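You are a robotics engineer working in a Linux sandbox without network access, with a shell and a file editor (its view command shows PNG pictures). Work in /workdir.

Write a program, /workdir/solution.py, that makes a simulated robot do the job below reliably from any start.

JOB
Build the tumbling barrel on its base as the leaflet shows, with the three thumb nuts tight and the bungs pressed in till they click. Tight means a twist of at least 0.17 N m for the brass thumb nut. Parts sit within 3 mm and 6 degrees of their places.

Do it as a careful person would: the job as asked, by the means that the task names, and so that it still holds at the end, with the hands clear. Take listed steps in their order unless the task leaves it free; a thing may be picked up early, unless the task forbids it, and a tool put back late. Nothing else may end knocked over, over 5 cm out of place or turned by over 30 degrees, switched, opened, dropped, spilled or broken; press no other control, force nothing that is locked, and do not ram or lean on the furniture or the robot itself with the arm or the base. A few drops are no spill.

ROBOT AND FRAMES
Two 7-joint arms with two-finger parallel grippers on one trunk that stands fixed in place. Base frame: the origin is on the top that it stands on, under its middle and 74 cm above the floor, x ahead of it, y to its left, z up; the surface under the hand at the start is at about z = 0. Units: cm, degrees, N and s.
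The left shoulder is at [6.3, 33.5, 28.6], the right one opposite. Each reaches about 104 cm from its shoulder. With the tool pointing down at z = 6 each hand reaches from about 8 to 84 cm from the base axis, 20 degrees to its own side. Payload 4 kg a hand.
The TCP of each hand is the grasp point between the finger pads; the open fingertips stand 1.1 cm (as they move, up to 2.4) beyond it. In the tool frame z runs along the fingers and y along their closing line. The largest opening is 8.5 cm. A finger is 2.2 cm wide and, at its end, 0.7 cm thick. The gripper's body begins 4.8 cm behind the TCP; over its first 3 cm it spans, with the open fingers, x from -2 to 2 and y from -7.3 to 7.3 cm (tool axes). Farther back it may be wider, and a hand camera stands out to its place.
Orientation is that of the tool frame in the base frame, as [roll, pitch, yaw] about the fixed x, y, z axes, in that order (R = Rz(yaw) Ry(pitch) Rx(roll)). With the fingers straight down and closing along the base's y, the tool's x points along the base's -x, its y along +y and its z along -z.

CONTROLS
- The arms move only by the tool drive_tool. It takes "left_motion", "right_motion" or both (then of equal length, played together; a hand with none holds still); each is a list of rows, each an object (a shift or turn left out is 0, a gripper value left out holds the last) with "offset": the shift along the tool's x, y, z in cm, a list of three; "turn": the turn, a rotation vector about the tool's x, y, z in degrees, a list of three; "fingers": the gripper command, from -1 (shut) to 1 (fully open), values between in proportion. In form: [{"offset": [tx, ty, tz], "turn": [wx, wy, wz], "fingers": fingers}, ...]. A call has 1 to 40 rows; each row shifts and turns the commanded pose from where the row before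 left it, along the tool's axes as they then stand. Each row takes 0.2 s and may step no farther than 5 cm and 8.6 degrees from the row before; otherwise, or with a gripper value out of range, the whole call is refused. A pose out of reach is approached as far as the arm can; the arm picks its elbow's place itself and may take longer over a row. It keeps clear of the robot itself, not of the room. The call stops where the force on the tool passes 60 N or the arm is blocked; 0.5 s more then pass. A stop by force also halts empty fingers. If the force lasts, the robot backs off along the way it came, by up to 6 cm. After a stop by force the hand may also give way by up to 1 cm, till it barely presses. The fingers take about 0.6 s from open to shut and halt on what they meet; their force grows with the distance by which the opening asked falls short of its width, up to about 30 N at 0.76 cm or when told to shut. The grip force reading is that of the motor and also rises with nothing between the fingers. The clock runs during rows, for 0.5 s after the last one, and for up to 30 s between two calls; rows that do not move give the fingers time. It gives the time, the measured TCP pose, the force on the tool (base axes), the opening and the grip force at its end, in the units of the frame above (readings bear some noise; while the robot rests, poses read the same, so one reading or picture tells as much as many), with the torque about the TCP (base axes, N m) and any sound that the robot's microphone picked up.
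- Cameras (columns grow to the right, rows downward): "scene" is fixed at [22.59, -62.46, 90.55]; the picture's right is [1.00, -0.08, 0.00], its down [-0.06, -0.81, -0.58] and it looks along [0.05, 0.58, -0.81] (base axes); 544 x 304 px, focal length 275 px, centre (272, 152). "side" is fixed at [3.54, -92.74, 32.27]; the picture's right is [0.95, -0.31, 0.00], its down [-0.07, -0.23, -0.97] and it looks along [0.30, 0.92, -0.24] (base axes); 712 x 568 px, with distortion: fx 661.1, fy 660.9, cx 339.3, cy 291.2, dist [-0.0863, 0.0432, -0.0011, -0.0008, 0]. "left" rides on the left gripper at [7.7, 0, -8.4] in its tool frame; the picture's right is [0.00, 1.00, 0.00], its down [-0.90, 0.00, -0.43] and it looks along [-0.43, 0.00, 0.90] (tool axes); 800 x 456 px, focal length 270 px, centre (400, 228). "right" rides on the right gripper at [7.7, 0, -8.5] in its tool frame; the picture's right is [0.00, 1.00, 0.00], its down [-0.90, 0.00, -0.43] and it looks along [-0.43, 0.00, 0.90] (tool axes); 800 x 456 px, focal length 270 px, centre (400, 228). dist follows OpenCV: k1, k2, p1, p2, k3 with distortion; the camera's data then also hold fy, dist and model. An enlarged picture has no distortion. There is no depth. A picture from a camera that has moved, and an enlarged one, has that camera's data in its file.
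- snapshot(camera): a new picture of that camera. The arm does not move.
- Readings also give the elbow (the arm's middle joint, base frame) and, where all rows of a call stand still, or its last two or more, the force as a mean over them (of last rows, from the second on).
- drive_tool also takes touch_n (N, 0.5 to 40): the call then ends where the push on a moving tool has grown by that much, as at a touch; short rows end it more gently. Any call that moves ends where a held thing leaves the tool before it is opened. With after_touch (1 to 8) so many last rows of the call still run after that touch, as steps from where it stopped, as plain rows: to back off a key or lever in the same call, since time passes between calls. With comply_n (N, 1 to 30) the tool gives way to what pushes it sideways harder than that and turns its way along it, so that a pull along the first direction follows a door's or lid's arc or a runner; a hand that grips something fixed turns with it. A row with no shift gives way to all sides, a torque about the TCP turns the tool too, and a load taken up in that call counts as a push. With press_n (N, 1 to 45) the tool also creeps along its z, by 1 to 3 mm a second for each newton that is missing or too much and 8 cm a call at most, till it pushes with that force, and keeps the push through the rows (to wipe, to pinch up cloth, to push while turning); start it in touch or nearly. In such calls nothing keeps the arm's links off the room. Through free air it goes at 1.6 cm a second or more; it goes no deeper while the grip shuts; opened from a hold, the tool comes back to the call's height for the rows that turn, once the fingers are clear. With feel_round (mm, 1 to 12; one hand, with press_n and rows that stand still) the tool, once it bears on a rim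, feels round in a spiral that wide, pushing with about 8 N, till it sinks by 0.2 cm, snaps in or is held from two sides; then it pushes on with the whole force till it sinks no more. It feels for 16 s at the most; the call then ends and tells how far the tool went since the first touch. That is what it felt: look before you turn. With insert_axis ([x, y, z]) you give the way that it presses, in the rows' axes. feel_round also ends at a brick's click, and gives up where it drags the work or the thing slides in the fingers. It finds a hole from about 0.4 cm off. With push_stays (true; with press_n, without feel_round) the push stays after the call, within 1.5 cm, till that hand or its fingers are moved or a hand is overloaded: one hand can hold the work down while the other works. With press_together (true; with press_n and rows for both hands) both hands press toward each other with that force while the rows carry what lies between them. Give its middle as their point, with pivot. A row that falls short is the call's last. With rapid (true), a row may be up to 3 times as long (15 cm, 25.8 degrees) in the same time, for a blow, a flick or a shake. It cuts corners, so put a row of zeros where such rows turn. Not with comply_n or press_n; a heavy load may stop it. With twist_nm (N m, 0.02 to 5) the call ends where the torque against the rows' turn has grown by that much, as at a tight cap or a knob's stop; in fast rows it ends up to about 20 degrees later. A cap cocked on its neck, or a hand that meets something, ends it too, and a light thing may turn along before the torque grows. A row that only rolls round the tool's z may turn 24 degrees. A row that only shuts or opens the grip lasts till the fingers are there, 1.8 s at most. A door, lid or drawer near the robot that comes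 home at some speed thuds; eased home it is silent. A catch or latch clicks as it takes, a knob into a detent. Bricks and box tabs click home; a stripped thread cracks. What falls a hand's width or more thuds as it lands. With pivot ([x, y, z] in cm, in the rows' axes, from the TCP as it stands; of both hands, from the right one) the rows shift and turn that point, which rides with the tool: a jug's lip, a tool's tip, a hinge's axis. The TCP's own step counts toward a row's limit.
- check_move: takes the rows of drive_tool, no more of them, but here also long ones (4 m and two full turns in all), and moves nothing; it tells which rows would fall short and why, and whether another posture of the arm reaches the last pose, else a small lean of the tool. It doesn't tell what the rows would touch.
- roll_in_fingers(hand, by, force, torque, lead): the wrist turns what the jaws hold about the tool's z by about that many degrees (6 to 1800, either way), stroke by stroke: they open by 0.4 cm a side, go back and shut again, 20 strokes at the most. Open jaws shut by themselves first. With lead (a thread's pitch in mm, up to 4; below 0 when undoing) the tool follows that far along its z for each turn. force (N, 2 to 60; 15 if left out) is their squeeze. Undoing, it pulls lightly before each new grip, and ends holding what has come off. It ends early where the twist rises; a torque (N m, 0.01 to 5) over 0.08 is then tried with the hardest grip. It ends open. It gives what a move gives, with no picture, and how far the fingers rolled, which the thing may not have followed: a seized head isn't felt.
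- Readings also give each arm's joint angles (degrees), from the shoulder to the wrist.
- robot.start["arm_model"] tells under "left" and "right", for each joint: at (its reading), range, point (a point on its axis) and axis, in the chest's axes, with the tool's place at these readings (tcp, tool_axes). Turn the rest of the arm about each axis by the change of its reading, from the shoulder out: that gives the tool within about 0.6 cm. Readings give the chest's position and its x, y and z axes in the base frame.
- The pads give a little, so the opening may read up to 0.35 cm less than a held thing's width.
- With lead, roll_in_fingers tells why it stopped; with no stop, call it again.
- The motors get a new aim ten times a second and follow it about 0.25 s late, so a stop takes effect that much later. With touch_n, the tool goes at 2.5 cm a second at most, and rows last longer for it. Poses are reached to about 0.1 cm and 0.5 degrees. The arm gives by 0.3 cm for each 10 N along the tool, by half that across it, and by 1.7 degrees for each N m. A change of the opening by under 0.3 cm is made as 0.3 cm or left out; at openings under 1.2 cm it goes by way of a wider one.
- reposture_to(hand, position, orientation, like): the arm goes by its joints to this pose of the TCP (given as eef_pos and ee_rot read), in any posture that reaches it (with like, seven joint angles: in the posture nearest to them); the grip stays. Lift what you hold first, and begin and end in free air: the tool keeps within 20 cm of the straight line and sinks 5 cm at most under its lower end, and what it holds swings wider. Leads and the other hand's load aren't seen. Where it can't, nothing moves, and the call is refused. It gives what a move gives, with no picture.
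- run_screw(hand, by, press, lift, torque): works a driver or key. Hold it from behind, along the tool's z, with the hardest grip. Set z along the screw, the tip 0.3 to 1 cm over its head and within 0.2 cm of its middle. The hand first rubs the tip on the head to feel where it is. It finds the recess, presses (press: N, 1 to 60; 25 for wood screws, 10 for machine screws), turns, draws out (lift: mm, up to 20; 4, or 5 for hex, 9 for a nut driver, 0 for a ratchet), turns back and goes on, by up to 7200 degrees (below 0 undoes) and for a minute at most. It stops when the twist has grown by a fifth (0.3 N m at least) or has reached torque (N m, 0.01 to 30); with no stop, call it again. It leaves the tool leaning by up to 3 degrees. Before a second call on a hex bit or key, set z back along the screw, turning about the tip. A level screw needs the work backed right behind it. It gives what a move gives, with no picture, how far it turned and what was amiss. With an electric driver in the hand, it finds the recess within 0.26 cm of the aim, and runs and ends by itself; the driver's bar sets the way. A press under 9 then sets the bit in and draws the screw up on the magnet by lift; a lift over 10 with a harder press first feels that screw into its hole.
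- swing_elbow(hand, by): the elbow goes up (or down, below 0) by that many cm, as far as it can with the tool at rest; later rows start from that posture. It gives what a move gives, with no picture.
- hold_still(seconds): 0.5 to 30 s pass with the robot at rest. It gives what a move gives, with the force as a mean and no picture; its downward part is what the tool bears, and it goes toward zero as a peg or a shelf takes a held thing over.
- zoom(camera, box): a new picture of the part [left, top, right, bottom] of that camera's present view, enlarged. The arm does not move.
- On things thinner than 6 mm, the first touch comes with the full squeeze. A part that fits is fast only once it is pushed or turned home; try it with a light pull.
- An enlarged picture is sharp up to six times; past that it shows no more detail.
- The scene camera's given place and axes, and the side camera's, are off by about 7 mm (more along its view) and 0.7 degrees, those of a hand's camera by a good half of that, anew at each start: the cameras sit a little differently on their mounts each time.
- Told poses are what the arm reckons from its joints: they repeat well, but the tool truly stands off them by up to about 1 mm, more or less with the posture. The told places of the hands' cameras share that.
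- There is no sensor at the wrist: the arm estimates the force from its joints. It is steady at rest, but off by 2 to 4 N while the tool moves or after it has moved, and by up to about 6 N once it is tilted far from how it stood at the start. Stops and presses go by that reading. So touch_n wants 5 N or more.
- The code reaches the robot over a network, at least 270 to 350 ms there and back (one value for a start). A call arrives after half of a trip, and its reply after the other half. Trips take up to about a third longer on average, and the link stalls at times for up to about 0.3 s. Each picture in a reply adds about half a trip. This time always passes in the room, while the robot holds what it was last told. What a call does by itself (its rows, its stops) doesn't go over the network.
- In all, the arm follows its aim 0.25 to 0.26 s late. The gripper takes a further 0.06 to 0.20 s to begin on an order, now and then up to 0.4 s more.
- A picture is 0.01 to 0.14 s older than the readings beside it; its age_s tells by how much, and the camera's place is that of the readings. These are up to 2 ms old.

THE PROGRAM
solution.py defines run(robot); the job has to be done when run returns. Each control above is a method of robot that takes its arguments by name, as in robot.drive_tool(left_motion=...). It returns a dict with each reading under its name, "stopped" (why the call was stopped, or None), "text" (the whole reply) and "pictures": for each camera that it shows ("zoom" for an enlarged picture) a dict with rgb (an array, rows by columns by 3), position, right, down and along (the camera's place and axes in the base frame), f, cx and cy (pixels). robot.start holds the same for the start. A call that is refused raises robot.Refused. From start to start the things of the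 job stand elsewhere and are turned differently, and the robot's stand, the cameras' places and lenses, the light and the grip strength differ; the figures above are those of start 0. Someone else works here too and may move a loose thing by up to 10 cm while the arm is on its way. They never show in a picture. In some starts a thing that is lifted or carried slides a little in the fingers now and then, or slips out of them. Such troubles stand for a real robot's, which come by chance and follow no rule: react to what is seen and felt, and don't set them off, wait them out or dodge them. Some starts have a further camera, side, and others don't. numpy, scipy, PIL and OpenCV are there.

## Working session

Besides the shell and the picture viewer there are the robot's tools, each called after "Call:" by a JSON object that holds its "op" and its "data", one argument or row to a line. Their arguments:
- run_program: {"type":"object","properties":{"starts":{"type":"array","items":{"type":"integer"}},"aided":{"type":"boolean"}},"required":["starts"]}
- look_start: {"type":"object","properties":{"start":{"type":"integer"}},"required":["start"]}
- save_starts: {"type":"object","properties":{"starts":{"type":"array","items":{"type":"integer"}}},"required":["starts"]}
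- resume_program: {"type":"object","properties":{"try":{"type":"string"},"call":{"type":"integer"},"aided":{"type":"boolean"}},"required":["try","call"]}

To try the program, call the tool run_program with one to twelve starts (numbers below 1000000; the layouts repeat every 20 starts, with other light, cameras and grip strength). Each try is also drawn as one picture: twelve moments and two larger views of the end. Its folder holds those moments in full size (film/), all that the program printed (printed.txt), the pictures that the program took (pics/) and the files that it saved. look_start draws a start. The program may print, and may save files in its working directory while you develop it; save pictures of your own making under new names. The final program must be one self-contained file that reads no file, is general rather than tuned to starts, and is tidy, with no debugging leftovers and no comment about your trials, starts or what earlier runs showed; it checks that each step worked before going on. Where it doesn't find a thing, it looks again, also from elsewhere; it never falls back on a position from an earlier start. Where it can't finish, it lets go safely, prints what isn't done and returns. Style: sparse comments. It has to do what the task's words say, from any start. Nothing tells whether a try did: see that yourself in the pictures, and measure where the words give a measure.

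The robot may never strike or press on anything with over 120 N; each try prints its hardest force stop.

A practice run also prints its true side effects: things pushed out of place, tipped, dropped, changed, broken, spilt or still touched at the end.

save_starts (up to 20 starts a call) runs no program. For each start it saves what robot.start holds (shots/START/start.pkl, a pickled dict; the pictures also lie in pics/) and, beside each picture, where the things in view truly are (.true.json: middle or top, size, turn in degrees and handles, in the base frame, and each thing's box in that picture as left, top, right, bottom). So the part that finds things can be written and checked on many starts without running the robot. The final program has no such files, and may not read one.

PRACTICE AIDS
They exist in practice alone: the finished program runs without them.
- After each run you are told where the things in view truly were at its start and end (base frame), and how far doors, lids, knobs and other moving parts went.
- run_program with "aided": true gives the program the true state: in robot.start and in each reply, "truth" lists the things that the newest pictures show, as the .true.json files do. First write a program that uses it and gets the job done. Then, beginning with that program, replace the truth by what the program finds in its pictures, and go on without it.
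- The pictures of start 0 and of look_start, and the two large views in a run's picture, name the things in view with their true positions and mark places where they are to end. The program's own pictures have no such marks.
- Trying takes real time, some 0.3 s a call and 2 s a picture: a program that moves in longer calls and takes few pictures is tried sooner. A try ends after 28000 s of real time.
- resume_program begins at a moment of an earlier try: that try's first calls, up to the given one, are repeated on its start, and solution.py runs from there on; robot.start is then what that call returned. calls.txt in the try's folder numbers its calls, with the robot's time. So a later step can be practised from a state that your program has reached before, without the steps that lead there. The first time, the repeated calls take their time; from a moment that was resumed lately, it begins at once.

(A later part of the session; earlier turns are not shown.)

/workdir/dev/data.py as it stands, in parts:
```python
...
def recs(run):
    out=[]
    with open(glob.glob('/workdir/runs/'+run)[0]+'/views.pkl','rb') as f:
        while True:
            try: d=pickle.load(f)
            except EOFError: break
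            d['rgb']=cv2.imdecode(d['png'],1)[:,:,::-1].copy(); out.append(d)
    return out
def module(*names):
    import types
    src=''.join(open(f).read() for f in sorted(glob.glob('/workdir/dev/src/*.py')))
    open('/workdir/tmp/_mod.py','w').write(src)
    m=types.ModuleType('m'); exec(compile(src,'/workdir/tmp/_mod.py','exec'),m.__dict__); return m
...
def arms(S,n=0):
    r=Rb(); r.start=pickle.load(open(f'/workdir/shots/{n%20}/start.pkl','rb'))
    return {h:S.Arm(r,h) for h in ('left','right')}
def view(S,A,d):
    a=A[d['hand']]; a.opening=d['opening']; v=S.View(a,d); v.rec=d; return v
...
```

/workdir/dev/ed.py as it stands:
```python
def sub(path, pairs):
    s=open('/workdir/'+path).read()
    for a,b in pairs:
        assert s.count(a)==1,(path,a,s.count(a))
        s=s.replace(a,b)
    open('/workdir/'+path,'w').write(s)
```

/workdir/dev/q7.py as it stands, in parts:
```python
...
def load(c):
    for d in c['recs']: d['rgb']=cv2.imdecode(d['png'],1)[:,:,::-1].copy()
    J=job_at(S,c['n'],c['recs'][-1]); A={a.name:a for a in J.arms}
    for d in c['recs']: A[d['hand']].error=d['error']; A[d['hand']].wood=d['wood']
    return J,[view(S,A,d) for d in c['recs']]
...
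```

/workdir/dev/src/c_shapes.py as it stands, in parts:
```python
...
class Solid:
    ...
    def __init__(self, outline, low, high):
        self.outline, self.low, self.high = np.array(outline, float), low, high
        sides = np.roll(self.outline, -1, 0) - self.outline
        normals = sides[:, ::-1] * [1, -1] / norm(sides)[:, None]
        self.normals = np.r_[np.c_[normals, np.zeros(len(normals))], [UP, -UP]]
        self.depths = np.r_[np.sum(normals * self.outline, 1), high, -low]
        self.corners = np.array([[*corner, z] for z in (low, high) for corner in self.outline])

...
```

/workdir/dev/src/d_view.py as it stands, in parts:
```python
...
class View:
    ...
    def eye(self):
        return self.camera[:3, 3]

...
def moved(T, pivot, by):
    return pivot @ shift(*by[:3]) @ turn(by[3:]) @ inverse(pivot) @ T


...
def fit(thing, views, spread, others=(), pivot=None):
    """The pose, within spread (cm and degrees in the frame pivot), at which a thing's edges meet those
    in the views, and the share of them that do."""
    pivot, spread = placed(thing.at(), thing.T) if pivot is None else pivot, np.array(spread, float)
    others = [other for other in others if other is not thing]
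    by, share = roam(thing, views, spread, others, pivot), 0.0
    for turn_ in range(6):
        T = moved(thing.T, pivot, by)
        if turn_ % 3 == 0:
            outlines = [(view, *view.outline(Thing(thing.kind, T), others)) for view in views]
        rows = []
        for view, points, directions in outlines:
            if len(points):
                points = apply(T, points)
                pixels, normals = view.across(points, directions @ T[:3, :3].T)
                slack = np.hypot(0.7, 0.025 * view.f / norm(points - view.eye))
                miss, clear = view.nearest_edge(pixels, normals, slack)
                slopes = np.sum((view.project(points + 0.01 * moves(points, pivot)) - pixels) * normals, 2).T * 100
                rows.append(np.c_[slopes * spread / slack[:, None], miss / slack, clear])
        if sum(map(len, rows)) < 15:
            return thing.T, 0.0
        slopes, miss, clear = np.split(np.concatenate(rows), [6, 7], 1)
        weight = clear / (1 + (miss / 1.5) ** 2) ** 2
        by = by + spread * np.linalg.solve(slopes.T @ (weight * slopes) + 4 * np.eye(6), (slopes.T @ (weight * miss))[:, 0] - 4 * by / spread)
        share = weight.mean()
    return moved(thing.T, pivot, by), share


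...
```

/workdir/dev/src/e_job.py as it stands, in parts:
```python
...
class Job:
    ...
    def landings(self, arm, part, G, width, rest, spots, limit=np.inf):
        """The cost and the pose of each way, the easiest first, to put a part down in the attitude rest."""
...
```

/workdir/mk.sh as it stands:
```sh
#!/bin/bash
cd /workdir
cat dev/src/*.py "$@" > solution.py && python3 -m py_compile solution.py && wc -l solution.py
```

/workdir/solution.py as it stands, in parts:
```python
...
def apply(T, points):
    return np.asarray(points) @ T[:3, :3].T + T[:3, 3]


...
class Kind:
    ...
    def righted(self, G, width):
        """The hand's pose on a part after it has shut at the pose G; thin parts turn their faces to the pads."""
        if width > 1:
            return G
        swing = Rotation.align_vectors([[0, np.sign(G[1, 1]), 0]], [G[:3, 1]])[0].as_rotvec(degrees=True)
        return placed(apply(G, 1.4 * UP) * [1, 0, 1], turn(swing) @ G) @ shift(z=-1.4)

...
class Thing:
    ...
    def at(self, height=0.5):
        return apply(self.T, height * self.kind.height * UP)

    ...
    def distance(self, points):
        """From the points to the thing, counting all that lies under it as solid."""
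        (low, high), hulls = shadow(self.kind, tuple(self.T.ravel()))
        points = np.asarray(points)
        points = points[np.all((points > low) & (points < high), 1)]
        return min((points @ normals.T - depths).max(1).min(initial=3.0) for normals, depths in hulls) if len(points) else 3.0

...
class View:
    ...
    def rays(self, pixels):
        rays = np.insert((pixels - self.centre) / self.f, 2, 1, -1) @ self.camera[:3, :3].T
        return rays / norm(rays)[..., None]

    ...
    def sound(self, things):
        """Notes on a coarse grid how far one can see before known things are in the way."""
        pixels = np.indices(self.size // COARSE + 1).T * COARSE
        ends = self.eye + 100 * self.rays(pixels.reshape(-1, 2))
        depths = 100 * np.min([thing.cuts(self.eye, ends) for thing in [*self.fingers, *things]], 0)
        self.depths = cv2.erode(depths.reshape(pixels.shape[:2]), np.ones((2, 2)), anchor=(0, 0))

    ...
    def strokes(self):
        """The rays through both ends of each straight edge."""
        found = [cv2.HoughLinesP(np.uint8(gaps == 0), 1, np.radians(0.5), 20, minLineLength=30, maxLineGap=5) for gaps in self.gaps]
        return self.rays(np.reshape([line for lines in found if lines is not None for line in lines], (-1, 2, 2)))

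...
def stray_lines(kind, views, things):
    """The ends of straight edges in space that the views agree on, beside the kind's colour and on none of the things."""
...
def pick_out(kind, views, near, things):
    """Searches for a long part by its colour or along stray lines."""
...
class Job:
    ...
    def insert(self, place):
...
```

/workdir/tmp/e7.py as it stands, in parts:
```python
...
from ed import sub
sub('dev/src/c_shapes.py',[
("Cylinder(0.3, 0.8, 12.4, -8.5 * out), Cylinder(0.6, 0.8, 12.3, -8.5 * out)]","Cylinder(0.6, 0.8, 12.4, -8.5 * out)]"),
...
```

```bash
cd /workdir; cat > tmp/e.py <<'EOF'
import sys; sys.path.insert(0,'dev')
from ed import sub
sub('dev/src/c_shapes.py',[
('self.outline, self.low, self.high = np.array(outline, float), low, high','self.outline, self.high = np.array(outline, float), high'),
])
EOF
python3 tmp/e.py; ./mk.sh; grep -n "\.low\b" solution.py; awk 'length>138{print FILENAME": "FNR": "$0}' dev/src/*.py; cat > tmp/t.py <<'EOF'
import sys; sys.path.insert(0,'dev')
from data import *
S=module(); A=arms(S,10); d=recs('052_start250')[40]; A[d['hand']].error=d['error']; v=view(S,A,d)
found=[cv2.HoughLinesP(np.uint8(g==0),1,np.radians(0.5),20,minLineLength=30,maxLineGap=5) for g in v.gaps]
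old=v.rays(np.concatenate([l.reshape(-1,2,2) for l in found if l is not None]))
print(v.strokes.shape, np.allclose(old,v.strokes))
d=dict(d); d['rgb']=0*d['rgb']; w=view(S,A,d); print(w.strokes.shape)
for a in A.values(): a.wood=d['wood']
for x in (v,w): x.sound([])
print(len(S.stray_lines(S.TUBE,[v,w],[])), len(S.stray_lines(S.TUBE,[w,v],[])), list(S.pick_out(S.VANE,[w,v],np.array([30.,0,0]),[]))[:0])
EOF
python3 tmp/t.py
```

```text
1800 solution.py
dev/src/d_view.py: 196:         by = by + spread * np.linalg.solve(slopes.T @ (weight * slopes) + 4 * np.eye(6), (slopes.T @ (weight * miss))[:, 0] - 4 * by / spread)
dev/src/e_job.py: 515:                         for last, _ in islice(self.landings(arm, part, kind.righted(G, width), width, rest, spots, best - pick - more), 1):
dev/src/e_job.py: 560:             if apply(move, part.at())[0] < min(12, part.at()[0] - 0.5) or any(thing.distance(apply(move, body)) < spare[thing] for thing in spare):
(342, 2, 3) True
(0, 2, 3)
0 0 []
```

```bash
cd /workdir; cat > tmp/e.py <<'EOF'
import sys; sys.path.insert(0,'dev')
from ed import sub
sub('dev/src/d_view.py',[
('''        by = by + spread * np.linalg.solve(slopes.T @ (weight * slopes) + 4 * np.eye(6), (slopes.T @ (weight * miss))[:, 0] - 4 * by / spread)
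''','''        pull = (slopes.T @ (weight * miss))[:, 0] - 4 * by / spread
        by = by + spread * np.linalg.solve(slopes.T @ (weight * slopes) + 4 * np.eye(6), pull)
'''),
('''    for turn_ in range(6):
        T = moved(thing.T, pivot, by)
        if turn_ % 3 == 0:
''','''    for count in range(6):
        T = moved(thing.T, pivot, by)
        if count % 3 == 0:
'''),
])
sub('dev/src/e_job.py',[
('''                        for last, _ in islice(self.landings(arm, part, kind.righted(G, width), width, rest, spots, best - pick - more), 1):
''','''                        landings = self.landings(arm, part, kind.righted(G, width), width, rest, spots, best - pick - more)
                        for last, _ in islice(landings, 1):
'''),
('''            if apply(move, part.at())[0] < min(12, part.at()[0] - 0.5) or any(thing.distance(apply(move, body)) < spare[thing] for thing in spare):
''','''            if (apply(move, part.at())[0] < min(12, part.at()[0] - 0.5)
                    or any(thing.distance(apply(move, body)) < spare[thing] for thing in spare)):
'''),
])
EOF
python3 tmp/e.py; ./mk.sh; mkdir -p bak/src11 && cp dev/src/* bak/src11/; cp solution.py bak/solution_clean1.py; tail -32 solution.py
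```

```text
1803 solution.py
                print(setback)
                self.built, self.able = [], []
        else:
            raise Trouble('the work is not to be found')
        for kind, places in STEPS:
            for place in places:
                self.mount(kind, place)

    def withdraw(self):
        if self.arm.load:
            with suppress(Setback):
                self.put_down(self.spots(self.arm.held()))
        if self.arm.load:
            with suppress(Setback):
                self.arm.drive([raised(self.arm.aim, 0)], step=0.5, touch_n=6)
                self.let_go()
        with suppress(Setback):
            self.rise()
            self.park()


def run(robot):
    job = Job(robot)
    try:
        job.build()
    except (Trouble, robot.Refused) as trouble:
        print(f'Stopped: {trouble}.')
    finally:
        with suppress(robot.Refused):
            job.withdraw()
    undone = [kind.name for kind, places in STEPS for place in places if not job.filled(kind, place)]
    print(f'Not mounted: {", ".join(undone)}.' if undone else 'The barrel is built.')
```

Call:
{"op": "run_program", "data": {
  "starts": [300,301,302,303,304,305,306,307,308,309,310,311]
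}}

```text
start 300: the program ran to its end; ended at 2320 s after 754 calls; force stops 0; side effects: none; picture: runs/053_start300/film.png
truly, at the start (base frame, cm): wooden stave middle [21.5, 18.0, 5.6], turned -90.0 degrees; wooden stave middle [25.5, 18.0, 5.6], turned -90.0 degrees; wooden stave middle [29.5, 18.0, 5.6], turned -90.0 degrees; wooden stave middle [33.5, 18.0, 5.6], turned -90.0 degrees; wooden stave middle [37.5, 18.0, 5.6], turned -90.0 degrees; wooden stave middle [41.5, 18.0, 5.6], turned -90.0 degrees; blue vane middle [21.5, 27.5, 5.5], turned -90.0 degrees; blue vane middle [26.0, 27.5, 5.5], turned -90.0 degrees; blue vane middle [30.5, 27.5, 5.5], turned -90.0 degrees; six-sided axle middle [39.0, 27.5, 7.6], turned -90.0 degrees; spacer tube middle [24.5, 34.4, 5.6], turned -90.0 degrees; spacer tube middle [31.5, 34.4, 5.6], turned -90.0 degrees; spacer tube middle [38.5, 34.4, 5.6], turned -90.0 degrees; green end plate middle [23.4, -25.3, 1.9], turned -86.0 degrees; brass thumb nut middle [54.3, -25.1, 0.8], turned 86.0 degrees; orange bung middle [43.5, -43.7, 1.2], turned 137.0 degrees
truly, at the end (base frame, cm): wooden stave middle [34.3, -5.0, 5.8], turned -151.0 degrees; wooden stave middle [28.6, -4.9, 5.8], turned 149.0 degrees; wooden stave middle [25.9, -0.1, 5.8], turned 89.0 degrees; wooden stave middle [28.9, 4.8, 5.8], turned 29.0 degrees; wooden stave middle [34.4, 4.6, 5.8], turned -31.0 degrees; wooden stave middle [37.2, -0.2, 5.8], turned -91.0 degrees; blue vane middle [31.5, -3.3, 5.7], turned -91.0 degrees; blue vane middle [34.4, 1.4, 5.7], turned 29.0 degrees; blue vane middle [28.8, 1.5, 5.7], turned 149.0 degrees; six-sided axle middle [31.5, -0.1, 7.8], turned 119.0 degrees; spacer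 tube middle [31.6, 8.3, 5.8], turned -76.0 degrees; spacer tube middle [38.8, -4.4, 5.8], turned -45.0 degrees; spacer tube middle [24.1, -4.2, 5.8], turned 120.0 degrees; green end plate middle [31.5, -0.2, 11.9], turned -90.0 degrees; brass thumb nut middle [38.9, -4.5, 12.4], turned -88.0 degrees; orange bung middle [28.4, -2.0, 12.1], turned -116.0 degrees
vane: it slipped out of the fingers
plate: it has moved
The barrel is built.

start 301: the program ran to its end; ended at 1957 s after 628 calls; force stops 0; side effects: none; picture: runs/053_start301/film.png
truly, at the start (base frame, cm): wooden stave middle [26.5, -12.0, 5.6], turned -90.0 degrees; wooden stave middle [30.5, -12.0, 5.6], turned -90.0 degrees; wooden stave middle [34.5, -12.0, 5.6], turned -90.0 degrees; wooden stave middle [38.5, -12.0, 5.6], turned -90.0 degrees; wooden stave middle [42.5, -12.0, 5.6], turned -90.0 degrees; wooden stave middle [46.5, -12.0, 5.6], turned -90.0 degrees; blue vane middle [26.5, -2.5, 5.5], turned -90.0 degrees; blue vane middle [31.0, -2.5, 5.5], turned -90.0 degrees; blue vane middle [35.5, -2.5, 5.5], turned -90.0 degrees; six-sided axle middle [44.0, -2.5, 7.6], turned -90.0 degrees; spacer tube middle [29.5, 4.4, 5.6], turned -90.0 degrees; spacer tube middle [36.5, 4.4, 5.6], turned -90.0 degrees; spacer tube middle [43.5, 4.4, 5.6], turned -90.0 degrees; green end plate middle [22.4, -56.4, 1.9], turned -65.0 degrees; brass thumb nut middle [39.7, -68.5, 0.8], turned 93.0 degrees; orange bung middle [61.4, -57.0, 1.2], turned 146.0 degrees
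truly, at the end (base frame, cm): wooden stave middle [39.2, -34.9, 5.8], turned -150.0 degrees; wooden stave middle [33.6, -34.8, 5.8], turned 150.0 degrees; wooden stave middle [30.9, -29.9, 5.8], turned 90.0 degrees; wooden stave middle [33.7, -25.1, 5.8], turned 30.0 degrees; wooden stave middle [39.3, -25.2, 5.8], turned -30.0 degrees; wooden stave middle [42.0, -30.0, 5.8], turned -90.0 degrees; blue vane middle [36.5, -33.2, 5.7], turned 90.0 degrees; blue vane middle [33.7, -28.4, 5.7], turned 150.0 degrees; blue vane middle [39.3, -28.4, 5.7], turned -150.0 degrees; six-sided axle middle [36.5, -30.0, 7.8], turned -120.0 degrees; spacer tube middle [43.8, -34.3, 5.8], turned 180.0 degrees; spacer tube middle [29.1, -34.3, 5.8], turned -105.0 degrees; spacer tube middle [36.4, -21.5, 5.8], turned -46.0 degrees; green end plate middle [36.5, -30.0, 11.9], turned -90.0 degrees; brass thumb nut middle [29.1, -34.2, 12.4], turned -178.0 degrees; orange bung middle [33.4, -31.8, 12.1], turned -107.0 degrees
nut: it has moved
nut: it has moved
nut: it has moved
nut: it has moved
nut: it has moved
nut: it has moved
The barrel is built.

start 302: the program ran to its end; ended at 1740 s after 583 calls; force stops 0; side effects: none; picture: runs/053_start302/film.png
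truly, at the start (base frame, cm): wooden stave middle [21.5, -47.0, 5.6], turned -90.0 degrees; wooden stave middle [25.5, -47.0, 5.6], turned -90.0 degrees; wooden stave middle [29.5, -47.0, 5.6], turned -90.0 degrees; wooden stave middle [33.5, -47.0, 5.6], turned -90.0 degrees; wooden stave middle [37.5, -47.0, 5.6], turned -90.0 degrees; wooden stave middle [41.5, -47.0, 5.6], turned -90.0 degrees; blue vane middle [21.5, -37.5, 5.5], turned -90.0 degrees; blue vane middle [26.0, -37.5, 5.5], turned -90.0 degrees; blue vane middle [30.5, -37.5, 5.5], turned -90.0 degrees; six-sided axle middle [39.0, -37.5, 7.6], turned -90.0 degrees; spacer tube middle [24.5, -30.6, 5.6], turned -90.0 degrees; spacer tube middle [31.5, -30.6, 5.6], turned -90.0 degrees; spacer tube middle [38.5, -30.6, 5.6], turned -90.0 degrees; green end plate middle [10.8, -92.5, 1.9], turned -129.0 degrees; brass thumb nut middle [29.5, -89.3, 0.8], turned -61.0 degrees; orange bung middle [45.8, -92.9, 1.2], turned -83.0 degrees
truly, at the end (base frame, cm): wooden stave middle [37.0, -65.0, 5.8], turned -90.0 degrees; wooden stave middle [34.2, -69.9, 5.8], turned -150.0 degrees; wooden stave middle [28.6, -69.8, 5.8], turned 150.0 degrees; wooden stave middle [25.8, -65.0, 5.8], turned 89.0 degrees; wooden stave middle [28.7, -60.1, 5.8], turned 30.0 degrees; wooden stave middle [34.2, -60.2, 5.8], turned -30.0 degrees; blue vane middle [34.2, -63.4, 5.7], turned 30.0 degrees; blue vane middle [28.6, -63.4, 5.7], turned 150.0 degrees; blue vane middle [31.4, -68.2, 5.7], turned -90.0 degrees; six-sided axle middle [31.4, -65.0, 7.8], turned 180.0 degrees; spacer tube middle [31.4, -56.5, 5.8], turned -15.0 degrees; spacer tube middle [38.7, -69.3, 5.8], turned -120.0 degrees; spacer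 tube middle [24.1, -69.2, 5.8], turned 120.0 degrees; green end plate middle [31.4, -65.1, 11.9], turned -90.0 degrees; brass thumb nut middle [31.4, -56.5, 12.4], turned -5.0 degrees; orange bung middle [28.3, -66.9, 12.1], turned -39.0 degrees
nut: it slipped out of the fingers
nut: it slipped out of the fingers
The barrel is built.

start 303: the program ran to its end; ended at 1683 s after 546 calls; force stops 0; side effects: none; picture: runs/053_start303/film.png
truly, at the start (base frame, cm): wooden stave middle [21.5, 8.0, 5.6], turned -90.0 degrees; wooden stave middle [25.5, 8.0, 5.6], turned -90.0 degrees; wooden stave middle [29.5, 8.0, 5.6], turned -90.0 degrees; wooden stave middle [33.5, 8.0, 5.6], turned -90.0 degrees; wooden stave middle [37.5, 8.0, 5.6], turned -90.0 degrees; wooden stave middle [41.5, 8.0, 5.6], turned -90.0 degrees; blue vane middle [21.5, 17.5, 5.5], turned -90.0 degrees; blue vane middle [26.0, 17.5, 5.5], turned -90.0 degrees; blue vane middle [30.5, 17.5, 5.5], turned -90.0 degrees; six-sided axle middle [39.0, 17.5, 7.6], turned -90.0 degrees; spacer tube middle [24.5, 24.4, 5.6], turned -90.0 degrees; spacer tube middle [31.5, 24.4, 5.6], turned -90.0 degrees; spacer tube middle [38.5, 24.4, 5.6], turned -90.0 degrees; green end plate middle [22.9, -33.0, 1.9], turned -98.0 degrees; brass thumb nut middle [39.6, -32.8, 0.9], turned -135.0 degrees; orange bung middle [44.7, -13.0, 1.2], turned -123.0 degrees
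truly, at the end (base frame, cm): wooden stave middle [34.3, -14.8, 5.8], turned -150.0 degrees; wooden stave middle [28.6, -14.7, 5.8], turned 150.0 degrees; wooden stave middle [25.8, -9.8, 5.8], turned 90.0 degrees; wooden stave middle [28.7, -5.1, 5.8], turned 29.0 degrees; wooden stave middle [34.4, -5.1, 5.8], turned -31.0 degrees; wooden stave middle [37.0, -10.0, 5.8], turned -90.0 degrees; blue vane middle [34.3, -8.4, 5.7], turned 30.0 degrees; blue vane middle [31.5, -13.2, 5.7], turned -90.0 degrees; blue vane middle [28.7, -8.3, 5.7], turned -30.0 degrees; six-sided axle middle [31.5, -10.0, 7.8], turned 180.0 degrees; spacer tube middle [31.5, -1.5, 5.8], turned -1.0 degrees; spacer tube middle [38.8, -14.3, 5.8], turned -30.0 degrees; spacer tube middle [24.1, -14.1, 5.8], turned 135.0 degrees; green end plate middle [31.4, -9.9, 11.9], turned -91.0 degrees; brass thumb nut middle [24.1, -14.1, 12.4], turned -16.0 degrees; orange bung middle [34.5, -11.8, 12.1], turned 164.0 degrees
plate: it has moved
The barrel is built.

start 304: the program ran to its end; ended at 1811 s after 584 calls; force stops 0; side effects: none; picture: runs/053_start304/film.png
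truly, at the start (base frame, cm): wooden stave middle [21.5, -7.0, 5.6], turned -90.0 degrees; wooden stave middle [25.5, -7.0, 5.6], turned -90.0 degrees; wooden stave middle [29.5, -7.0, 5.6], turned -90.0 degrees; wooden stave middle [33.5, -7.0, 5.6], turned -90.0 degrees; wooden stave middle [37.5, -7.0, 5.6], turned -90.0 degrees; wooden stave middle [41.5, -7.0, 5.6], turned -90.0 degrees; blue vane middle [21.5, 2.5, 5.5], turned -90.0 degrees; blue vane middle [26.0, 2.5, 5.5], turned -90.0 degrees; blue vane middle [30.5, 2.5, 5.5], turned -90.0 degrees; six-sided axle middle [39.0, 2.5, 7.6], turned -90.0 degrees; spacer tube middle [24.5, 9.4, 5.6], turned -90.0 degrees; spacer tube middle [31.5, 9.4, 5.6], turned -90.0 degrees; spacer tube middle [38.5, 9.4, 5.6], turned -90.0 degrees; green end plate middle [16.9, -52.2, 1.9], turned 20.0 degrees; brass thumb nut middle [32.9, -58.7, 0.8], turned 126.0 degrees; orange bung middle [60.2, -65.8, 1.2], turned 62.0 degrees
truly, at the end (base frame, cm): wooden stave middle [34.2, -29.9, 5.8], turned -151.0 degrees; wooden stave middle [28.7, -29.7, 5.8], turned 150.0 degrees; wooden stave middle [25.9, -24.9, 5.8], turned 89.0 degrees; wooden stave middle [28.8, -20.1, 5.8], turned 29.0 degrees; wooden stave middle [34.3, -20.2, 5.8], turned -30.0 degrees; wooden stave middle [37.1, -25.1, 5.8], turned -90.0 degrees; blue vane middle [31.5, -28.2, 5.7], turned 90.0 degrees; blue vane middle [28.8, -23.4, 5.7], turned -30.0 degrees; blue vane middle [34.3, -23.4, 5.7], turned 30.0 degrees; six-sided axle middle [31.5, -24.9, 7.8], turned -120.0 degrees; spacer tube middle [38.8, -29.2, 5.8], turned 179.0 degrees; spacer tube middle [24.1, -29.2, 5.8], turned -120.0 degrees; spacer tube middle [31.6, -16.5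, 5.8], turned -45.0 degrees; green end plate middle [31.4, -25.0, 11.9], turned 150.0 degrees; brass thumb nut middle [38.9, -29.3, 12.4], turned -77.0 degrees; orange bung middle [31.5, -21.4, 12.1], turned -157.0 degrees
bung: it slipped out of the fingers
The barrel is built.

start 305: the program ran to its end; ended at 1906 s after 616 calls; force stops 0; side effects: none; picture: runs/053_start305/film.png
truly, at the start (base frame, cm): wooden stave middle [26.5, 18.0, 5.6], turned -90.0 degrees; wooden stave middle [30.5, 18.0, 5.6], turned -90.0 degrees; wooden stave middle [34.5, 18.0, 5.6], turned -90.0 degrees; wooden stave middle [38.5, 18.0, 5.6], turned -90.0 degrees; wooden stave middle [42.5, 18.0, 5.6], turned -90.0 degrees; wooden stave middle [46.5, 18.0, 5.6], turned -90.0 degrees; blue vane middle [26.5, 27.5, 5.5], turned -90.0 degrees; blue vane middle [31.0, 27.5, 5.5], turned -90.0 degrees; blue vane middle [35.5, 27.5, 5.5], turned -90.0 degrees; six-sided axle middle [44.0, 27.5, 7.6], turned -90.0 degrees; spacer tube middle [29.5, 34.4, 5.6], turned -90.0 degrees; spacer tube middle [36.5, 34.4, 5.6], turned -90.0 degrees; spacer tube middle [43.5, 34.4, 5.6], turned -90.0 degrees; green end plate middle [27.0, -23.6, 1.9], turned 176.0 degrees; brass thumb nut middle [63.0, -27.1, 0.8], turned 7.0 degrees; orange bung middle [49.7, 1.1, 1.2], turned -91.0 degrees
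truly, at the end (base frame, cm): wooden stave middle [39.4, -4.8, 5.8], turned -150.0 degrees; wooden stave middle [33.8, -4.9, 5.8], turned 150.0 degrees; wooden stave middle [31.0, -0.1, 5.8], turned 90.0 degrees; wooden stave middle [33.8, 4.8, 5.8], turned 30.0 degrees; wooden stave middle [39.3, 4.8, 5.8], turned -30.0 degrees; wooden stave middle [42.2, 0.0, 5.8], turned -90.0 degrees; blue vane middle [39.4, 1.5, 5.7], turned 30.0 degrees; blue vane middle [36.6, -3.3, 5.7], turned -90.0 degrees; blue vane middle [33.8, 1.6, 5.7], turned -30.0 degrees; six-sided axle middle [36.5, -0.1, 7.8], turned 120.0 degrees; spacer tube middle [29.2, -4.2, 5.8], turned 134.0 degrees; spacer tube middle [43.9, -4.3, 5.8], turned -45.0 degrees; spacer tube middle [36.6, 8.5, 5.8], turned -120.0 degrees; green end plate middle [36.6, -0.1, 11.9], turned 150.0 degrees; brass thumb nut middle [36.6, 8.4, 12.4], turned -96.0 degrees; orange bung middle [39.7, -1.9, 12.1], turned 166.0 degrees
nut: it slipped out of the fingers
nut: it slipped out of the fingers
nut: it slipped out of the fingers
bung: it has moved
The barrel is built.

start 306: the program ran to its end; ended at 1698 s after 557 calls; force stops 0; side effects: none; picture: runs/053_start306/film.png
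truly, at the start (base frame, cm): wooden stave middle [26.5, 8.0, 5.6], turned -90.0 degrees; wooden stave middle [30.5, 8.0, 5.6], turned -90.0 degrees; wooden stave middle [34.5, 8.0, 5.6], turned -90.0 degrees; wooden stave middle [38.5, 8.0, 5.6], turned -90.0 degrees; wooden stave middle [42.5, 8.0, 5.6], turned -90.0 degrees; wooden stave middle [46.5, 8.0, 5.6], turned -90.0 degrees; blue vane middle [26.5, 17.5, 5.5], turned -90.0 degrees; blue vane middle [31.0, 17.5, 5.5], turned -90.0 degrees; blue vane middle [35.5, 17.5, 5.5], turned -90.0 degrees; six-sided axle middle [44.0, 17.5, 7.6], turned -90.0 degrees; spacer tube middle [29.5, 24.4, 5.6], turned -90.0 degrees; spacer tube middle [36.5, 24.4, 5.6], turned -90.0 degrees; spacer tube middle [43.5, 24.4, 5.6], turned -90.0 degrees; green end plate middle [23.0, -31.4, 1.9], turned 3.0 degrees; brass thumb nut middle [60.3, -43.8, 0.8], turned 153.0 degrees; orange bung middle [56.5, -56.5, 1.2], turned 33.0 degrees
truly, at the end (base frame, cm): wooden stave middle [39.4, -14.8, 5.8], turned -150.0 degrees; wooden stave middle [33.7, -14.8, 5.8], turned 150.0 degrees; wooden stave middle [30.9, -10.0, 5.8], turned 90.0 degrees; wooden stave middle [33.7, -5.2, 5.8], turned 30.0 degrees; wooden stave middle [39.3, -5.1, 5.8], turned -30.0 degrees; wooden stave middle [42.1, -10.0, 5.8], turned -90.0 degrees; blue vane middle [36.5, -13.2, 5.7], turned -90.0 degrees; blue vane middle [33.7, -8.4, 5.7], turned -30.0 degrees; blue vane middle [39.3, -8.4, 5.7], turned 30.0 degrees; six-sided axle middle [36.5, -10.0, 7.8], turned -120.0 degrees; spacer tube middle [43.9, -14.2, 5.8], turned -30.0 degrees; spacer tube middle [29.2, -14.2, 5.8], turned 60.0 degrees; spacer tube middle [36.5, -1.4, 5.8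], turned -89.0 degrees; green end plate middle [36.5, -10.0, 11.9], turned 30.0 degrees; brass thumb nut middle [36.5, -1.5, 12.4], turned 168.0 degrees; orange bung middle [33.4, -11.9, 12.1], turned 149.0 degrees
The barrel is built.

start 307: the program ran to its end; ended at 1981 s after 601 calls; force stops 0; side effects: none; picture: runs/053_start307/film.png
truly, at the start (base frame, cm): wooden stave middle [26.5, -2.0, 5.6], turned -90.0 degrees; wooden stave middle [30.5, -2.0, 5.6], turned -90.0 degrees; wooden stave middle [34.5, -2.0, 5.6], turned -90.0 degrees; wooden stave middle [38.5, -2.0, 5.6], turned -90.0 degrees; wooden stave middle [42.5, -2.0, 5.6], turned -90.0 degrees; wooden stave middle [46.5, -2.0, 5.6], turned -90.0 degrees; blue vane middle [26.5, 7.5, 5.5], turned -90.0 degrees; blue vane middle [31.0, 7.5, 5.5], turned -90.0 degrees; blue vane middle [35.5, 7.5, 5.5], turned -90.0 degrees; six-sided axle middle [44.0, 7.5, 7.6], turned -90.0 degrees; spacer tube middle [29.5, 14.4, 5.6], turned -90.0 degrees; spacer tube middle [36.5, 14.4, 5.6], turned -90.0 degrees; spacer tube middle [43.5, 14.4, 5.6], turned -90.0 degrees; green end plate middle [25.6, -44.6, 1.9], turned -10.0 degrees; brass thumb nut middle [53.2, -53.4, 0.8], turned -54.0 degrees; orange bung middle [49.3, -31.0, 1.4], turned 0.0 degrees
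truly, at the end (base frame, cm): wooden stave middle [39.1, -24.7, 5.8], turned -150.0 degrees; wooden stave middle [33.5, -24.7, 5.8], turned 150.0 degrees; wooden stave middle [30.8, -19.8, 5.8], turned 90.0 degrees; wooden stave middle [33.5, -15.0, 5.8], turned 30.0 degrees; wooden stave middle [39.1, -15.0, 5.8], turned -30.0 degrees; wooden stave middle [42.0, -19.8, 5.8], turned -90.0 degrees; blue vane middle [36.4, -23.1, 5.7], turned -90.0 degrees; blue vane middle [33.6, -18.3, 5.7], turned -30.0 degrees; blue vane middle [39.2, -18.3, 5.7], turned 30.0 degrees; six-sided axle middle [36.4, -19.8, 7.8], turned -120.0 degrees; spacer tube middle [43.8, -24.1, 5.8], turned -180.0 degrees; spacer tube middle [29.1, -24.1, 5.8], turned -150.0 degrees; spacer tube middle [36.4, -11.4, 5.8], turned -45.0 degrees; green end plate middle [36.3, -19.9, 11.9], turned 30.0 degrees; brass thumb nut middle [29.0, -24.1, 12.4], turned 34.0 degrees; orange bung middle [36.3, -16.3, 12.1], turned -6.0 degrees
bung: it has moved
bung: it slipped out of the fingers
Stopped: no bung is within reach.
Not mounted: bung.

start 308: the program ran to its end; ended at 1732 s after 556 calls; force stops 0; side effects: none; picture: runs/053_start308/film.png
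truly, at the start (base frame, cm): wooden stave middle [21.5, 8.0, 5.6], turned -90.0 degrees; wooden stave middle [25.5, 8.0, 5.6], turned -90.0 degrees; wooden stave middle [29.5, 8.0, 5.6], turned -90.0 degrees; wooden stave middle [33.5, 8.0, 5.6], turned -90.0 degrees; wooden stave middle [37.5, 8.0, 5.6], turned -90.0 degrees; wooden stave middle [41.5, 8.0, 5.6], turned -90.0 degrees; blue vane middle [21.5, 17.5, 5.5], turned -90.0 degrees; blue vane middle [26.0, 17.5, 5.5], turned -90.0 degrees; blue vane middle [30.5, 17.5, 5.5], turned -90.0 degrees; six-sided axle middle [39.0, 17.5, 7.6], turned -90.0 degrees; spacer tube middle [24.5, 24.4, 5.6], turned -90.0 degrees; spacer tube middle [31.5, 24.4, 5.6], turned -90.0 degrees; spacer tube middle [38.5, 24.4, 5.6], turned -90.0 degrees; green end plate middle [26.8, -33.1, 1.9], turned 97.0 degrees; brass thumb nut middle [51.1, -35.2, 0.8], turned 47.0 degrees; orange bung middle [47.6, -55.5, 1.2], turned -34.0 degrees
truly, at the end (base frame, cm): wooden stave middle [34.3, -14.9, 5.8], turned -150.0 degrees; wooden stave middle [28.7, -14.9, 5.8], turned 150.0 degrees; wooden stave middle [25.8, -10.0, 5.8], turned 90.0 degrees; wooden stave middle [28.6, -5.2, 5.8], turned 30.0 degrees; wooden stave middle [34.2, -5.2, 5.8], turned -30.0 degrees; wooden stave middle [37.0, -10.0, 5.8], turned -90.0 degrees; blue vane middle [34.2, -8.4, 5.7], turned 30.0 degrees; blue vane middle [31.4, -13.3, 5.7], turned -90.0 degrees; blue vane middle [28.6, -8.5, 5.7], turned -30.0 degrees; six-sided axle middle [31.4, -10.0, 7.8], turned -180.0 degrees; spacer tube middle [31.4, -1.6, 5.8], turned -11.0 degrees; spacer tube middle [38.8, -14.2, 5.8], turned -30.0 degrees; spacer tube middle [24.1, -14.3,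 5.8], turned 135.0 degrees; green end plate middle [31.4, -10.2, 11.9], turned 150.0 degrees; brass thumb nut middle [31.4, -1.5, 12.4], turned -128.0 degrees; orange bung middle [31.4, -6.6, 12.1], turned 40.0 degrees
bung: it slipped out of the fingers
The barrel is built.

start 309: the program ran to its end; ended at 1690 s after 532 calls; force stops 0; side effects: none; picture: runs/053_start309/film.png
truly, at the start (base frame, cm): wooden stave middle [21.5, -7.0, 5.6], turned -90.0 degrees; wooden stave middle [25.5, -7.0, 5.6], turned -90.0 degrees; wooden stave middle [29.5, -7.0, 5.6], turned -90.0 degrees; wooden stave middle [33.5, -7.0, 5.6], turned -90.0 degrees; wooden stave middle [37.5, -7.0, 5.6], turned -90.0 degrees; wooden stave middle [41.5, -7.0, 5.6], turned -90.0 degrees; blue vane middle [21.5, 2.5, 5.5], turned -90.0 degrees; blue vane middle [26.0, 2.5, 5.5], turned -90.0 degrees; blue vane middle [30.5, 2.5, 5.5], turned -90.0 degrees; six-sided axle middle [39.0, 2.5, 7.6], turned -90.0 degrees; spacer tube middle [24.5, 9.4, 5.6], turned -90.0 degrees; spacer tube middle [31.5, 9.4, 5.6], turned -90.0 degrees; spacer tube middle [38.5, 9.4, 5.6], turned -90.0 degrees; green end plate middle [15.6, -52.0, 1.9], turned 63.0 degrees; brass thumb nut middle [35.6, -47.7, 0.8], turned 175.0 degrees; orange bung middle [58.1, -60.5, 1.2], turned 1.0 degrees
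truly, at the end (base frame, cm): wooden stave middle [33.8, -30.0, 5.8], turned -152.0 degrees; wooden stave middle [28.3, -29.8, 5.8], turned 148.0 degrees; wooden stave middle [25.6, -24.9, 5.8], turned 89.0 degrees; wooden stave middle [28.6, -20.1, 5.8], turned 29.0 degrees; wooden stave middle [34.2, -20.3, 5.8], turned -32.0 degrees; wooden stave middle [36.8, -25.2, 5.8], turned -92.0 degrees; blue vane middle [31.1, -28.3, 5.7], turned 88.0 degrees; blue vane middle [28.5, -23.4, 5.7], turned -31.0 degrees; blue vane middle [34.1, -23.5, 5.7], turned 29.0 degrees; six-sided axle middle [31.2, -25.0, 7.8], turned -122.0 degrees; spacer tube middle [38.4, -29.5, 5.8], turned 179.0 degrees; spacer tube middle [23.8, -29.1, 5.8], turned -122.0 degrees; spacer tube middle [31.4, -16.5, 5.8], turned -47.0 degrees; green end plate middle [31.2, -25.0, 11.9], turned 148.0 degrees; brass thumb nut middle [38.5, -29.5, 12.4], turned -46.0 degrees; orange bung middle [31.3, -21.4, 12.1], turned 102.0 degrees
The barrel is built.

start 310: the program ran to its end; ended at 1753 s after 537 calls; force stops 0; side effects: none; picture: runs/053_start310/film.png
truly, at the start (base frame, cm): wooden stave middle [26.5, 13.0, 5.6], turned -90.0 degrees; wooden stave middle [30.5, 13.0, 5.6], turned -90.0 degrees; wooden stave middle [34.5, 13.0, 5.6], turned -90.0 degrees; wooden stave middle [38.5, 13.0, 5.6], turned -90.0 degrees; wooden stave middle [42.5, 13.0, 5.6], turned -90.0 degrees; wooden stave middle [46.5, 13.0, 5.6], turned -90.0 degrees; blue vane middle [26.5, 22.5, 5.5], turned -90.0 degrees; blue vane middle [31.0, 22.5, 5.5], turned -90.0 degrees; blue vane middle [35.5, 22.5, 5.5], turned -90.0 degrees; six-sided axle middle [44.0, 22.5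, 7.6], turned -90.0 degrees; spacer tube middle [29.5, 29.4, 5.6], turned -90.0 degrees; spacer tube middle [36.5, 29.4, 5.6], turned -90.0 degrees; spacer tube middle [43.5, 29.4, 5.6], turned -90.0 degrees; green end plate middle [30.9, -27.3, 1.9], turned -5.0 degrees; brass thumb nut middle [56.4, -32.4, 0.8], turned -137.0 degrees; orange bung middle [32.9, -54.3, 1.2], turned -130.0 degrees
truly, at the end (base frame, cm): wooden stave middle [39.3, -10.0, 5.8], turned -151.0 degrees; wooden stave middle [33.6, -9.9, 5.8], turned 149.0 degrees; wooden stave middle [30.9, -5.0, 5.8], turned 89.0 degrees; wooden stave middle [33.8, -0.2, 5.8], turned 29.0 degrees; wooden stave middle [39.3, -0.3, 5.8], turned -31.0 degrees; wooden stave middle [42.1, -5.2, 5.8], turned -91.0 degrees; blue vane middle [39.4, -3.5, 5.7], turned 30.0 degrees; blue vane middle [36.5, -8.3, 5.7], turned -91.0 degrees; blue vane middle [33.8, -3.5, 5.7], turned -31.0 degrees; six-sided axle middle [36.5, -5.1, 7.8], turned -121.0 degrees; spacer tube middle [43.9, -9.4, 5.8], turned -121.0 degrees; spacer tube middle [29.1, -9.3, 5.8], turned 134.0 degrees; spacer tube middle [36.7, 3.4, 5.8], turned 178.0 degrees; green end plate middle [36.5, -5.2, 11.9], turned 29.0 degrees; brass thumb nut middle [36.6, 3.4, 12.4], turned -41.0 degrees; orange bung middle [39.6, -7.0, 12.1], turned -57.0 degrees
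The barrel is built.

start 311: the program ran to its end; ended at 1780 s after 565 calls; force stops 0; side effects: none; picture: runs/053_start311/film.png
truly, at the start (base frame, cm): wooden stave middle [26.5, 18.0, 5.6], turned -90.0 degrees; wooden stave middle [30.5, 18.0, 5.6], turned -90.0 degrees; wooden stave middle [34.5, 18.0, 5.6], turned -90.0 degrees; wooden stave middle [38.5, 18.0, 5.6], turned -90.0 degrees; wooden stave middle [42.5, 18.0, 5.6], turned -90.0 degrees; wooden stave middle [46.5, 18.0, 5.6], turned -90.0 degrees; blue vane middle [26.5, 27.5, 5.5], turned -90.0 degrees; blue vane middle [31.0, 27.5, 5.5], turned -90.0 degrees; blue vane middle [35.5, 27.5, 5.5], turned -90.0 degrees; six-sided axle middle [44.0, 27.5, 7.6], turned -90.0 degrees; spacer tube middle [29.5, 34.4, 5.6], turned -90.0 degrees; spacer tube middle [36.5, 34.4, 5.6], turned -90.0 degrees; spacer tube middle [43.5, 34.4, 5.6], turned -90.0 degrees; green end plate middle [23.5, -25.3, 1.9], turned -1.0 degrees; brass thumb nut middle [41.3, -19.4, 0.8], turned 118.0 degrees; orange bung middle [27.2, -40.0, 1.2], turned 149.0 degrees
truly, at the end (base frame, cm): wooden stave middle [39.1, -5.1, 5.8], turned -151.0 degrees; wooden stave middle [33.5, -5.0, 5.8], turned 149.0 degrees; wooden stave middle [30.8, -0.1, 5.8], turned 89.0 degrees; wooden stave middle [33.7, 4.7, 5.8], turned 29.0 degrees; wooden stave middle [39.3, 4.6, 5.8], turned -31.0 degrees; wooden stave middle [42.0, -0.3, 5.8], turned -91.0 degrees; blue vane middle [39.2, 1.3, 5.7], turned 29.0 degrees; blue vane middle [36.3, -3.4, 5.7], turned -91.0 degrees; blue vane middle [33.6, 1.4, 5.7], turned -31.0 degrees; six-sided axle middle [36.4, -0.2, 7.8], turned 179.0 degrees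; spacer tube middle [28.9, -4.3, 5.8], turned 134.0 degrees; spacer tube middle [43.6, -4.6, 5.8], turned -121.0 degrees; spacer tube middle [36.6, 8.3, 5.8], turned 180.0 degrees; green end plate middle [36.4, -0.3, 11.9], turned 29.0 degrees; brass thumb nut middle [43.7, -4.6, 12.4], turned -142.0 degrees; orange bung middle [33.3, -2.1, 12.1], turned 109.0 degrees
The barrel is built.
```

View /workdir/runs/053_start307/film.png

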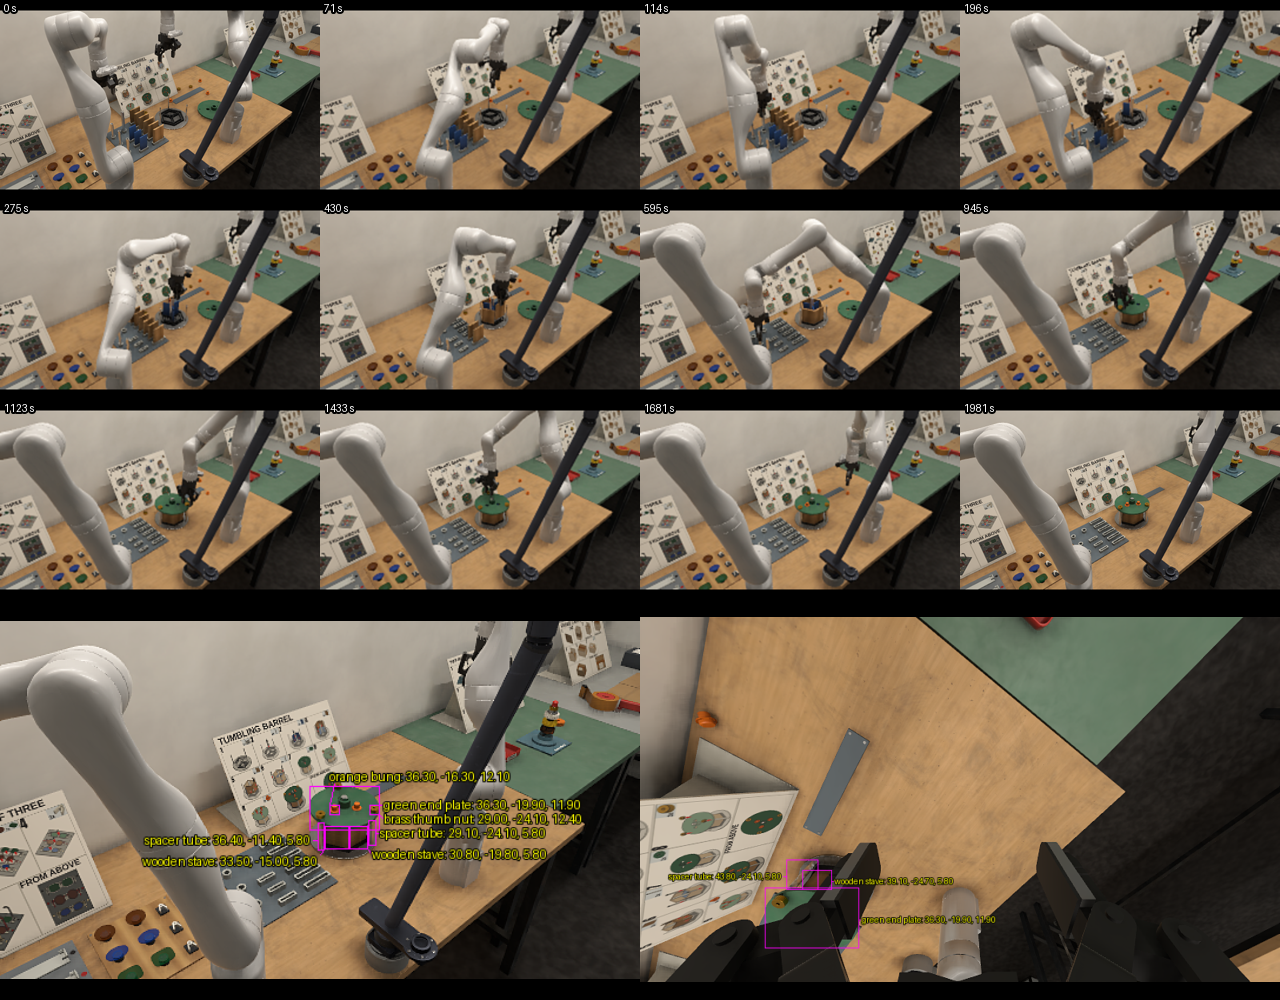

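```bash
cd /workdir; ls runs/053_start307; ls runs/053_start307/pics | tail -30; tail -90 runs/053_start307/calls.txt | cut -c1-160
```

```text
calls.txt
film
film.png
pics
printed.txt
solution.py
607_zoom.json
607_zoom.png
610_zoom.json
610_zoom.png
611_right.json
611_right.png
620_zoom.json
620_zoom.png
622_zoom.json
622_zoom.png
623_right.json
623_right.png
632_zoom.json
632_zoom.png
634_zoom.json
634_zoom.png
635_right.json
635_right.png
645_zoom.json
645_zoom.png
647_zoom.json
647_zoom.png
648_right.json
648_right.png
656_zoom.json
656_zoom.png
658_zoom.json
658_zoom.png
659_right.json
659_right.png
512 1686.4 s zoom
513 1688.0 s snapshot
514 1692.2 s drive_tool
515 1692.5 s zoom
516 1695.8 s drive_tool
517 1696.2 s zoom
518 1698.2 s drive_tool
519 1700.3 s drive_tool
520 1706.5 s drive_tool
521 1706.9 s zoom
522 1710.3 s drive_tool
523 1710.6 s zoom
524 1713.3 s drive_tool
525 1713.7 s zoom
526 1716.1 s drive_tool
527 1719.0 s drive_tool
528 1720.7 s drive_tool
529 1722.1 s drive_tool
530 1723.2 s drive_tool
531 1723.6 s zoom
532 1725.7 s drive_tool
533 1726.8 s drive_tool
534 1731.4 s drive_tool
535 1732.5 s drive_tool
536 1732.8 s zoom
537 1739.7 s drive_tool
538 1740.1 s zoom
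539 1741.7 s snapshot
540 1749.8 s drive_tool
541 1752.8 s drive_tool
542 1758.2 s drive_tool
543 1759.4 s drive_tool
544 1761.1 s drive_tool
545 1763.1 s drive_tool
546 1766.3 s drive_tool
547 1767.4 s drive_tool
548 1767.8 s zoom
549 1770.1 s drive_tool
550 1770.5 s zoom
551 1780.6 s snapshot
552 1789.2 s drive_tool
553 1792.1 s drive_tool
554 1794.4 s drive_tool
555 1795.6 s drive_tool
556 1797.1 s drive_tool
557 1799.0 s drive_tool
558 1802.8 s drive_tool
559 1803.9 s drive_tool
560 1804.2 s zoom
561 1809.8 s drive_tool
562 1810.2 s zoom
563 1820.7 s snapshot
564 1831.2 s drive_tool
565 1834.2 s drive_tool
566 1836.8 s drive_tool
567 1837.9 s drive_tool
568 1839.6 s drive_tool
569 1841.5 s drive_tool
570 1844.2 s drive_tool
571 1845.3 s drive_tool
572 1845.7 s zoom
573 1851.3 s drive_tool
574 1851.7 s zoom
575 1862.0 s snapshot
576 1872.3 s drive_tool
577 1875.3 s drive_tool
578 1882.2 s drive_tool
579 1883.3 s drive_tool
580 1885.0 s drive_tool
581 1886.7 s drive_tool
582 1890.2 s drive_tool
583 1891.3 s drive_tool
584 1891.9 s zoom
585 1898.5 s drive_tool
586 1898.9 s zoom
587 1907.7 s snapshot
588 1926.4 s drive_tool
589 1929.2 s drive_tool
590 1931.3 s drive_tool
591 1932.5 s drive_tool
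592 1934.0 s drive_tool
593 1936.0 s drive_tool
594 1943.6 s drive_tool
595 1944.1 s zoom
596 1950.7 s drive_tool
597 1951.1 s zoom
598 1961.8 s snapshot
599 1975.0 s drive_tool
600 1976.3 s drive_tool
601 1980.7 s drive_tool
```

```bash
cd /workdir; ls runs/053_start307/pics | grep png | tail -50 | tr '\n' ' '; sed -n 455,512p runs/053_start307/calls.txt | tr '\n' ';' | sed 's/drive_tool/d/g'; python3 - <<'EOF'
import glob,cv2,numpy as np,json
fs=sorted(glob.glob('/workdir/runs/053_start307/pics/*_right.png'))[-12:]
ims=[]
for f in fs:
    im=cv2.resize(cv2.imread(f),None,fx=0.6,fy=0.6,interpolation=cv2.INTER_AREA); j=json.load(open(f[:-3]+'json'))
    cv2.putText(im,f.split('/')[-1][:3]+' '+str(np.round(j['position'],0)),(5,18),0,0.55,(0,255,255),2); ims.append(im)
cv2.imwrite('/workdir/tmp/a.png',np.vstack([np.hstack(ims[i:i+3]) for i in range(0,12,3)]))
print(j)
EOF
```

```text
504_right.png 507_zoom.png 509_zoom.png 514_zoom.png 516_zoom.png 522_zoom.png 524_zoom.png 525_right.png 527_zoom.png 529_zoom.png 533_zoom.png 536_zoom.png 538_zoom.png 544_zoom.png 549_zoom.png 551_zoom.png 552_right.png 554_zoom.png 556_zoom.png 561_zoom.png 563_zoom.png 565_zoom.png 566_right.png 569_zoom.png 571_zoom.png 572_right.png 574_zoom.png 576_zoom.png 580_zoom.png 582_zoom.png 584_zoom.png 590_zoom.png 595_zoom.png 597_zoom.png 598_right.png 607_zoom.png 610_zoom.png 611_right.png 620_zoom.png 622_zoom.png 623_right.png 632_zoom.png 634_zoom.png 635_right.png 645_zoom.png 647_zoom.png 648_right.png 656_zoom.png 658_zoom.png 659_right.png 455 1540.4 s d;456 1541.7 s d;457 1542.1 s zoom;458 1545.8 s d;459 1546.2 s zoom;460 1548.7 s d;461 1550.0 s d;462 1551.5 s d;463 1553.2 s d;464 1559.9 s d;465 1560.3 s zoom;466 1566.3 s d;467 1566.8 s zoom;468 1568.1 s snapshot;469 1574.8 s d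;470 1575.2 s zoom;471 1578.3 s d;472 1578.8 s zoom;473 1580.7 s d;474 1582.8 s d;475 1591.0 s d;476 1591.4 s zoom;477 1594.9 s d;478 1595.3 s zoom;479 1598.0 s d;480 1598.3 s zoom;481 1600.7 s d;482 1603.6 s d;483 1605.3 s d;484 1606.6 s d;485 1607.7 s d;486 1608.1 s zoom;487 1610.0 s d;488 1611.1 s d;489 1617.2 s d;490 1618.2 s d;491 1618.7 s zoom;492 1623.7 s d;493 1624.1 s zoom;494 1625.8 s snapshot;495 1629.6 s d;496 1629.9 s zoom;497 1633.1 s d;498 1633.5 s zoom;499 1635.4 s d;500 1637.5 s d;501 1642.3 s d;502 1646.6 s d;503 1647.0 s zoom;504 1653.0 s d;505 1653.4 s zoom;506 1660.2 s d;507 1660.6 s zoom;508 1672.1 s snapshot;509 1680.5 s d;510 1680.9 s zoom;511 1685.9 s d;512 1686.4 s zoom;{'position': [52.78, -56.08, 15.59], 'right': [-0.4962, 0.8682, -0.0], 'down': [0.3607, 0.2061, 0.9097], 'along': [0.7898, 0.4513, -0.4154], 'f': 270.5, 'cx': 400.0, 'cy': 228.0, 'age_s': 0.021}
```

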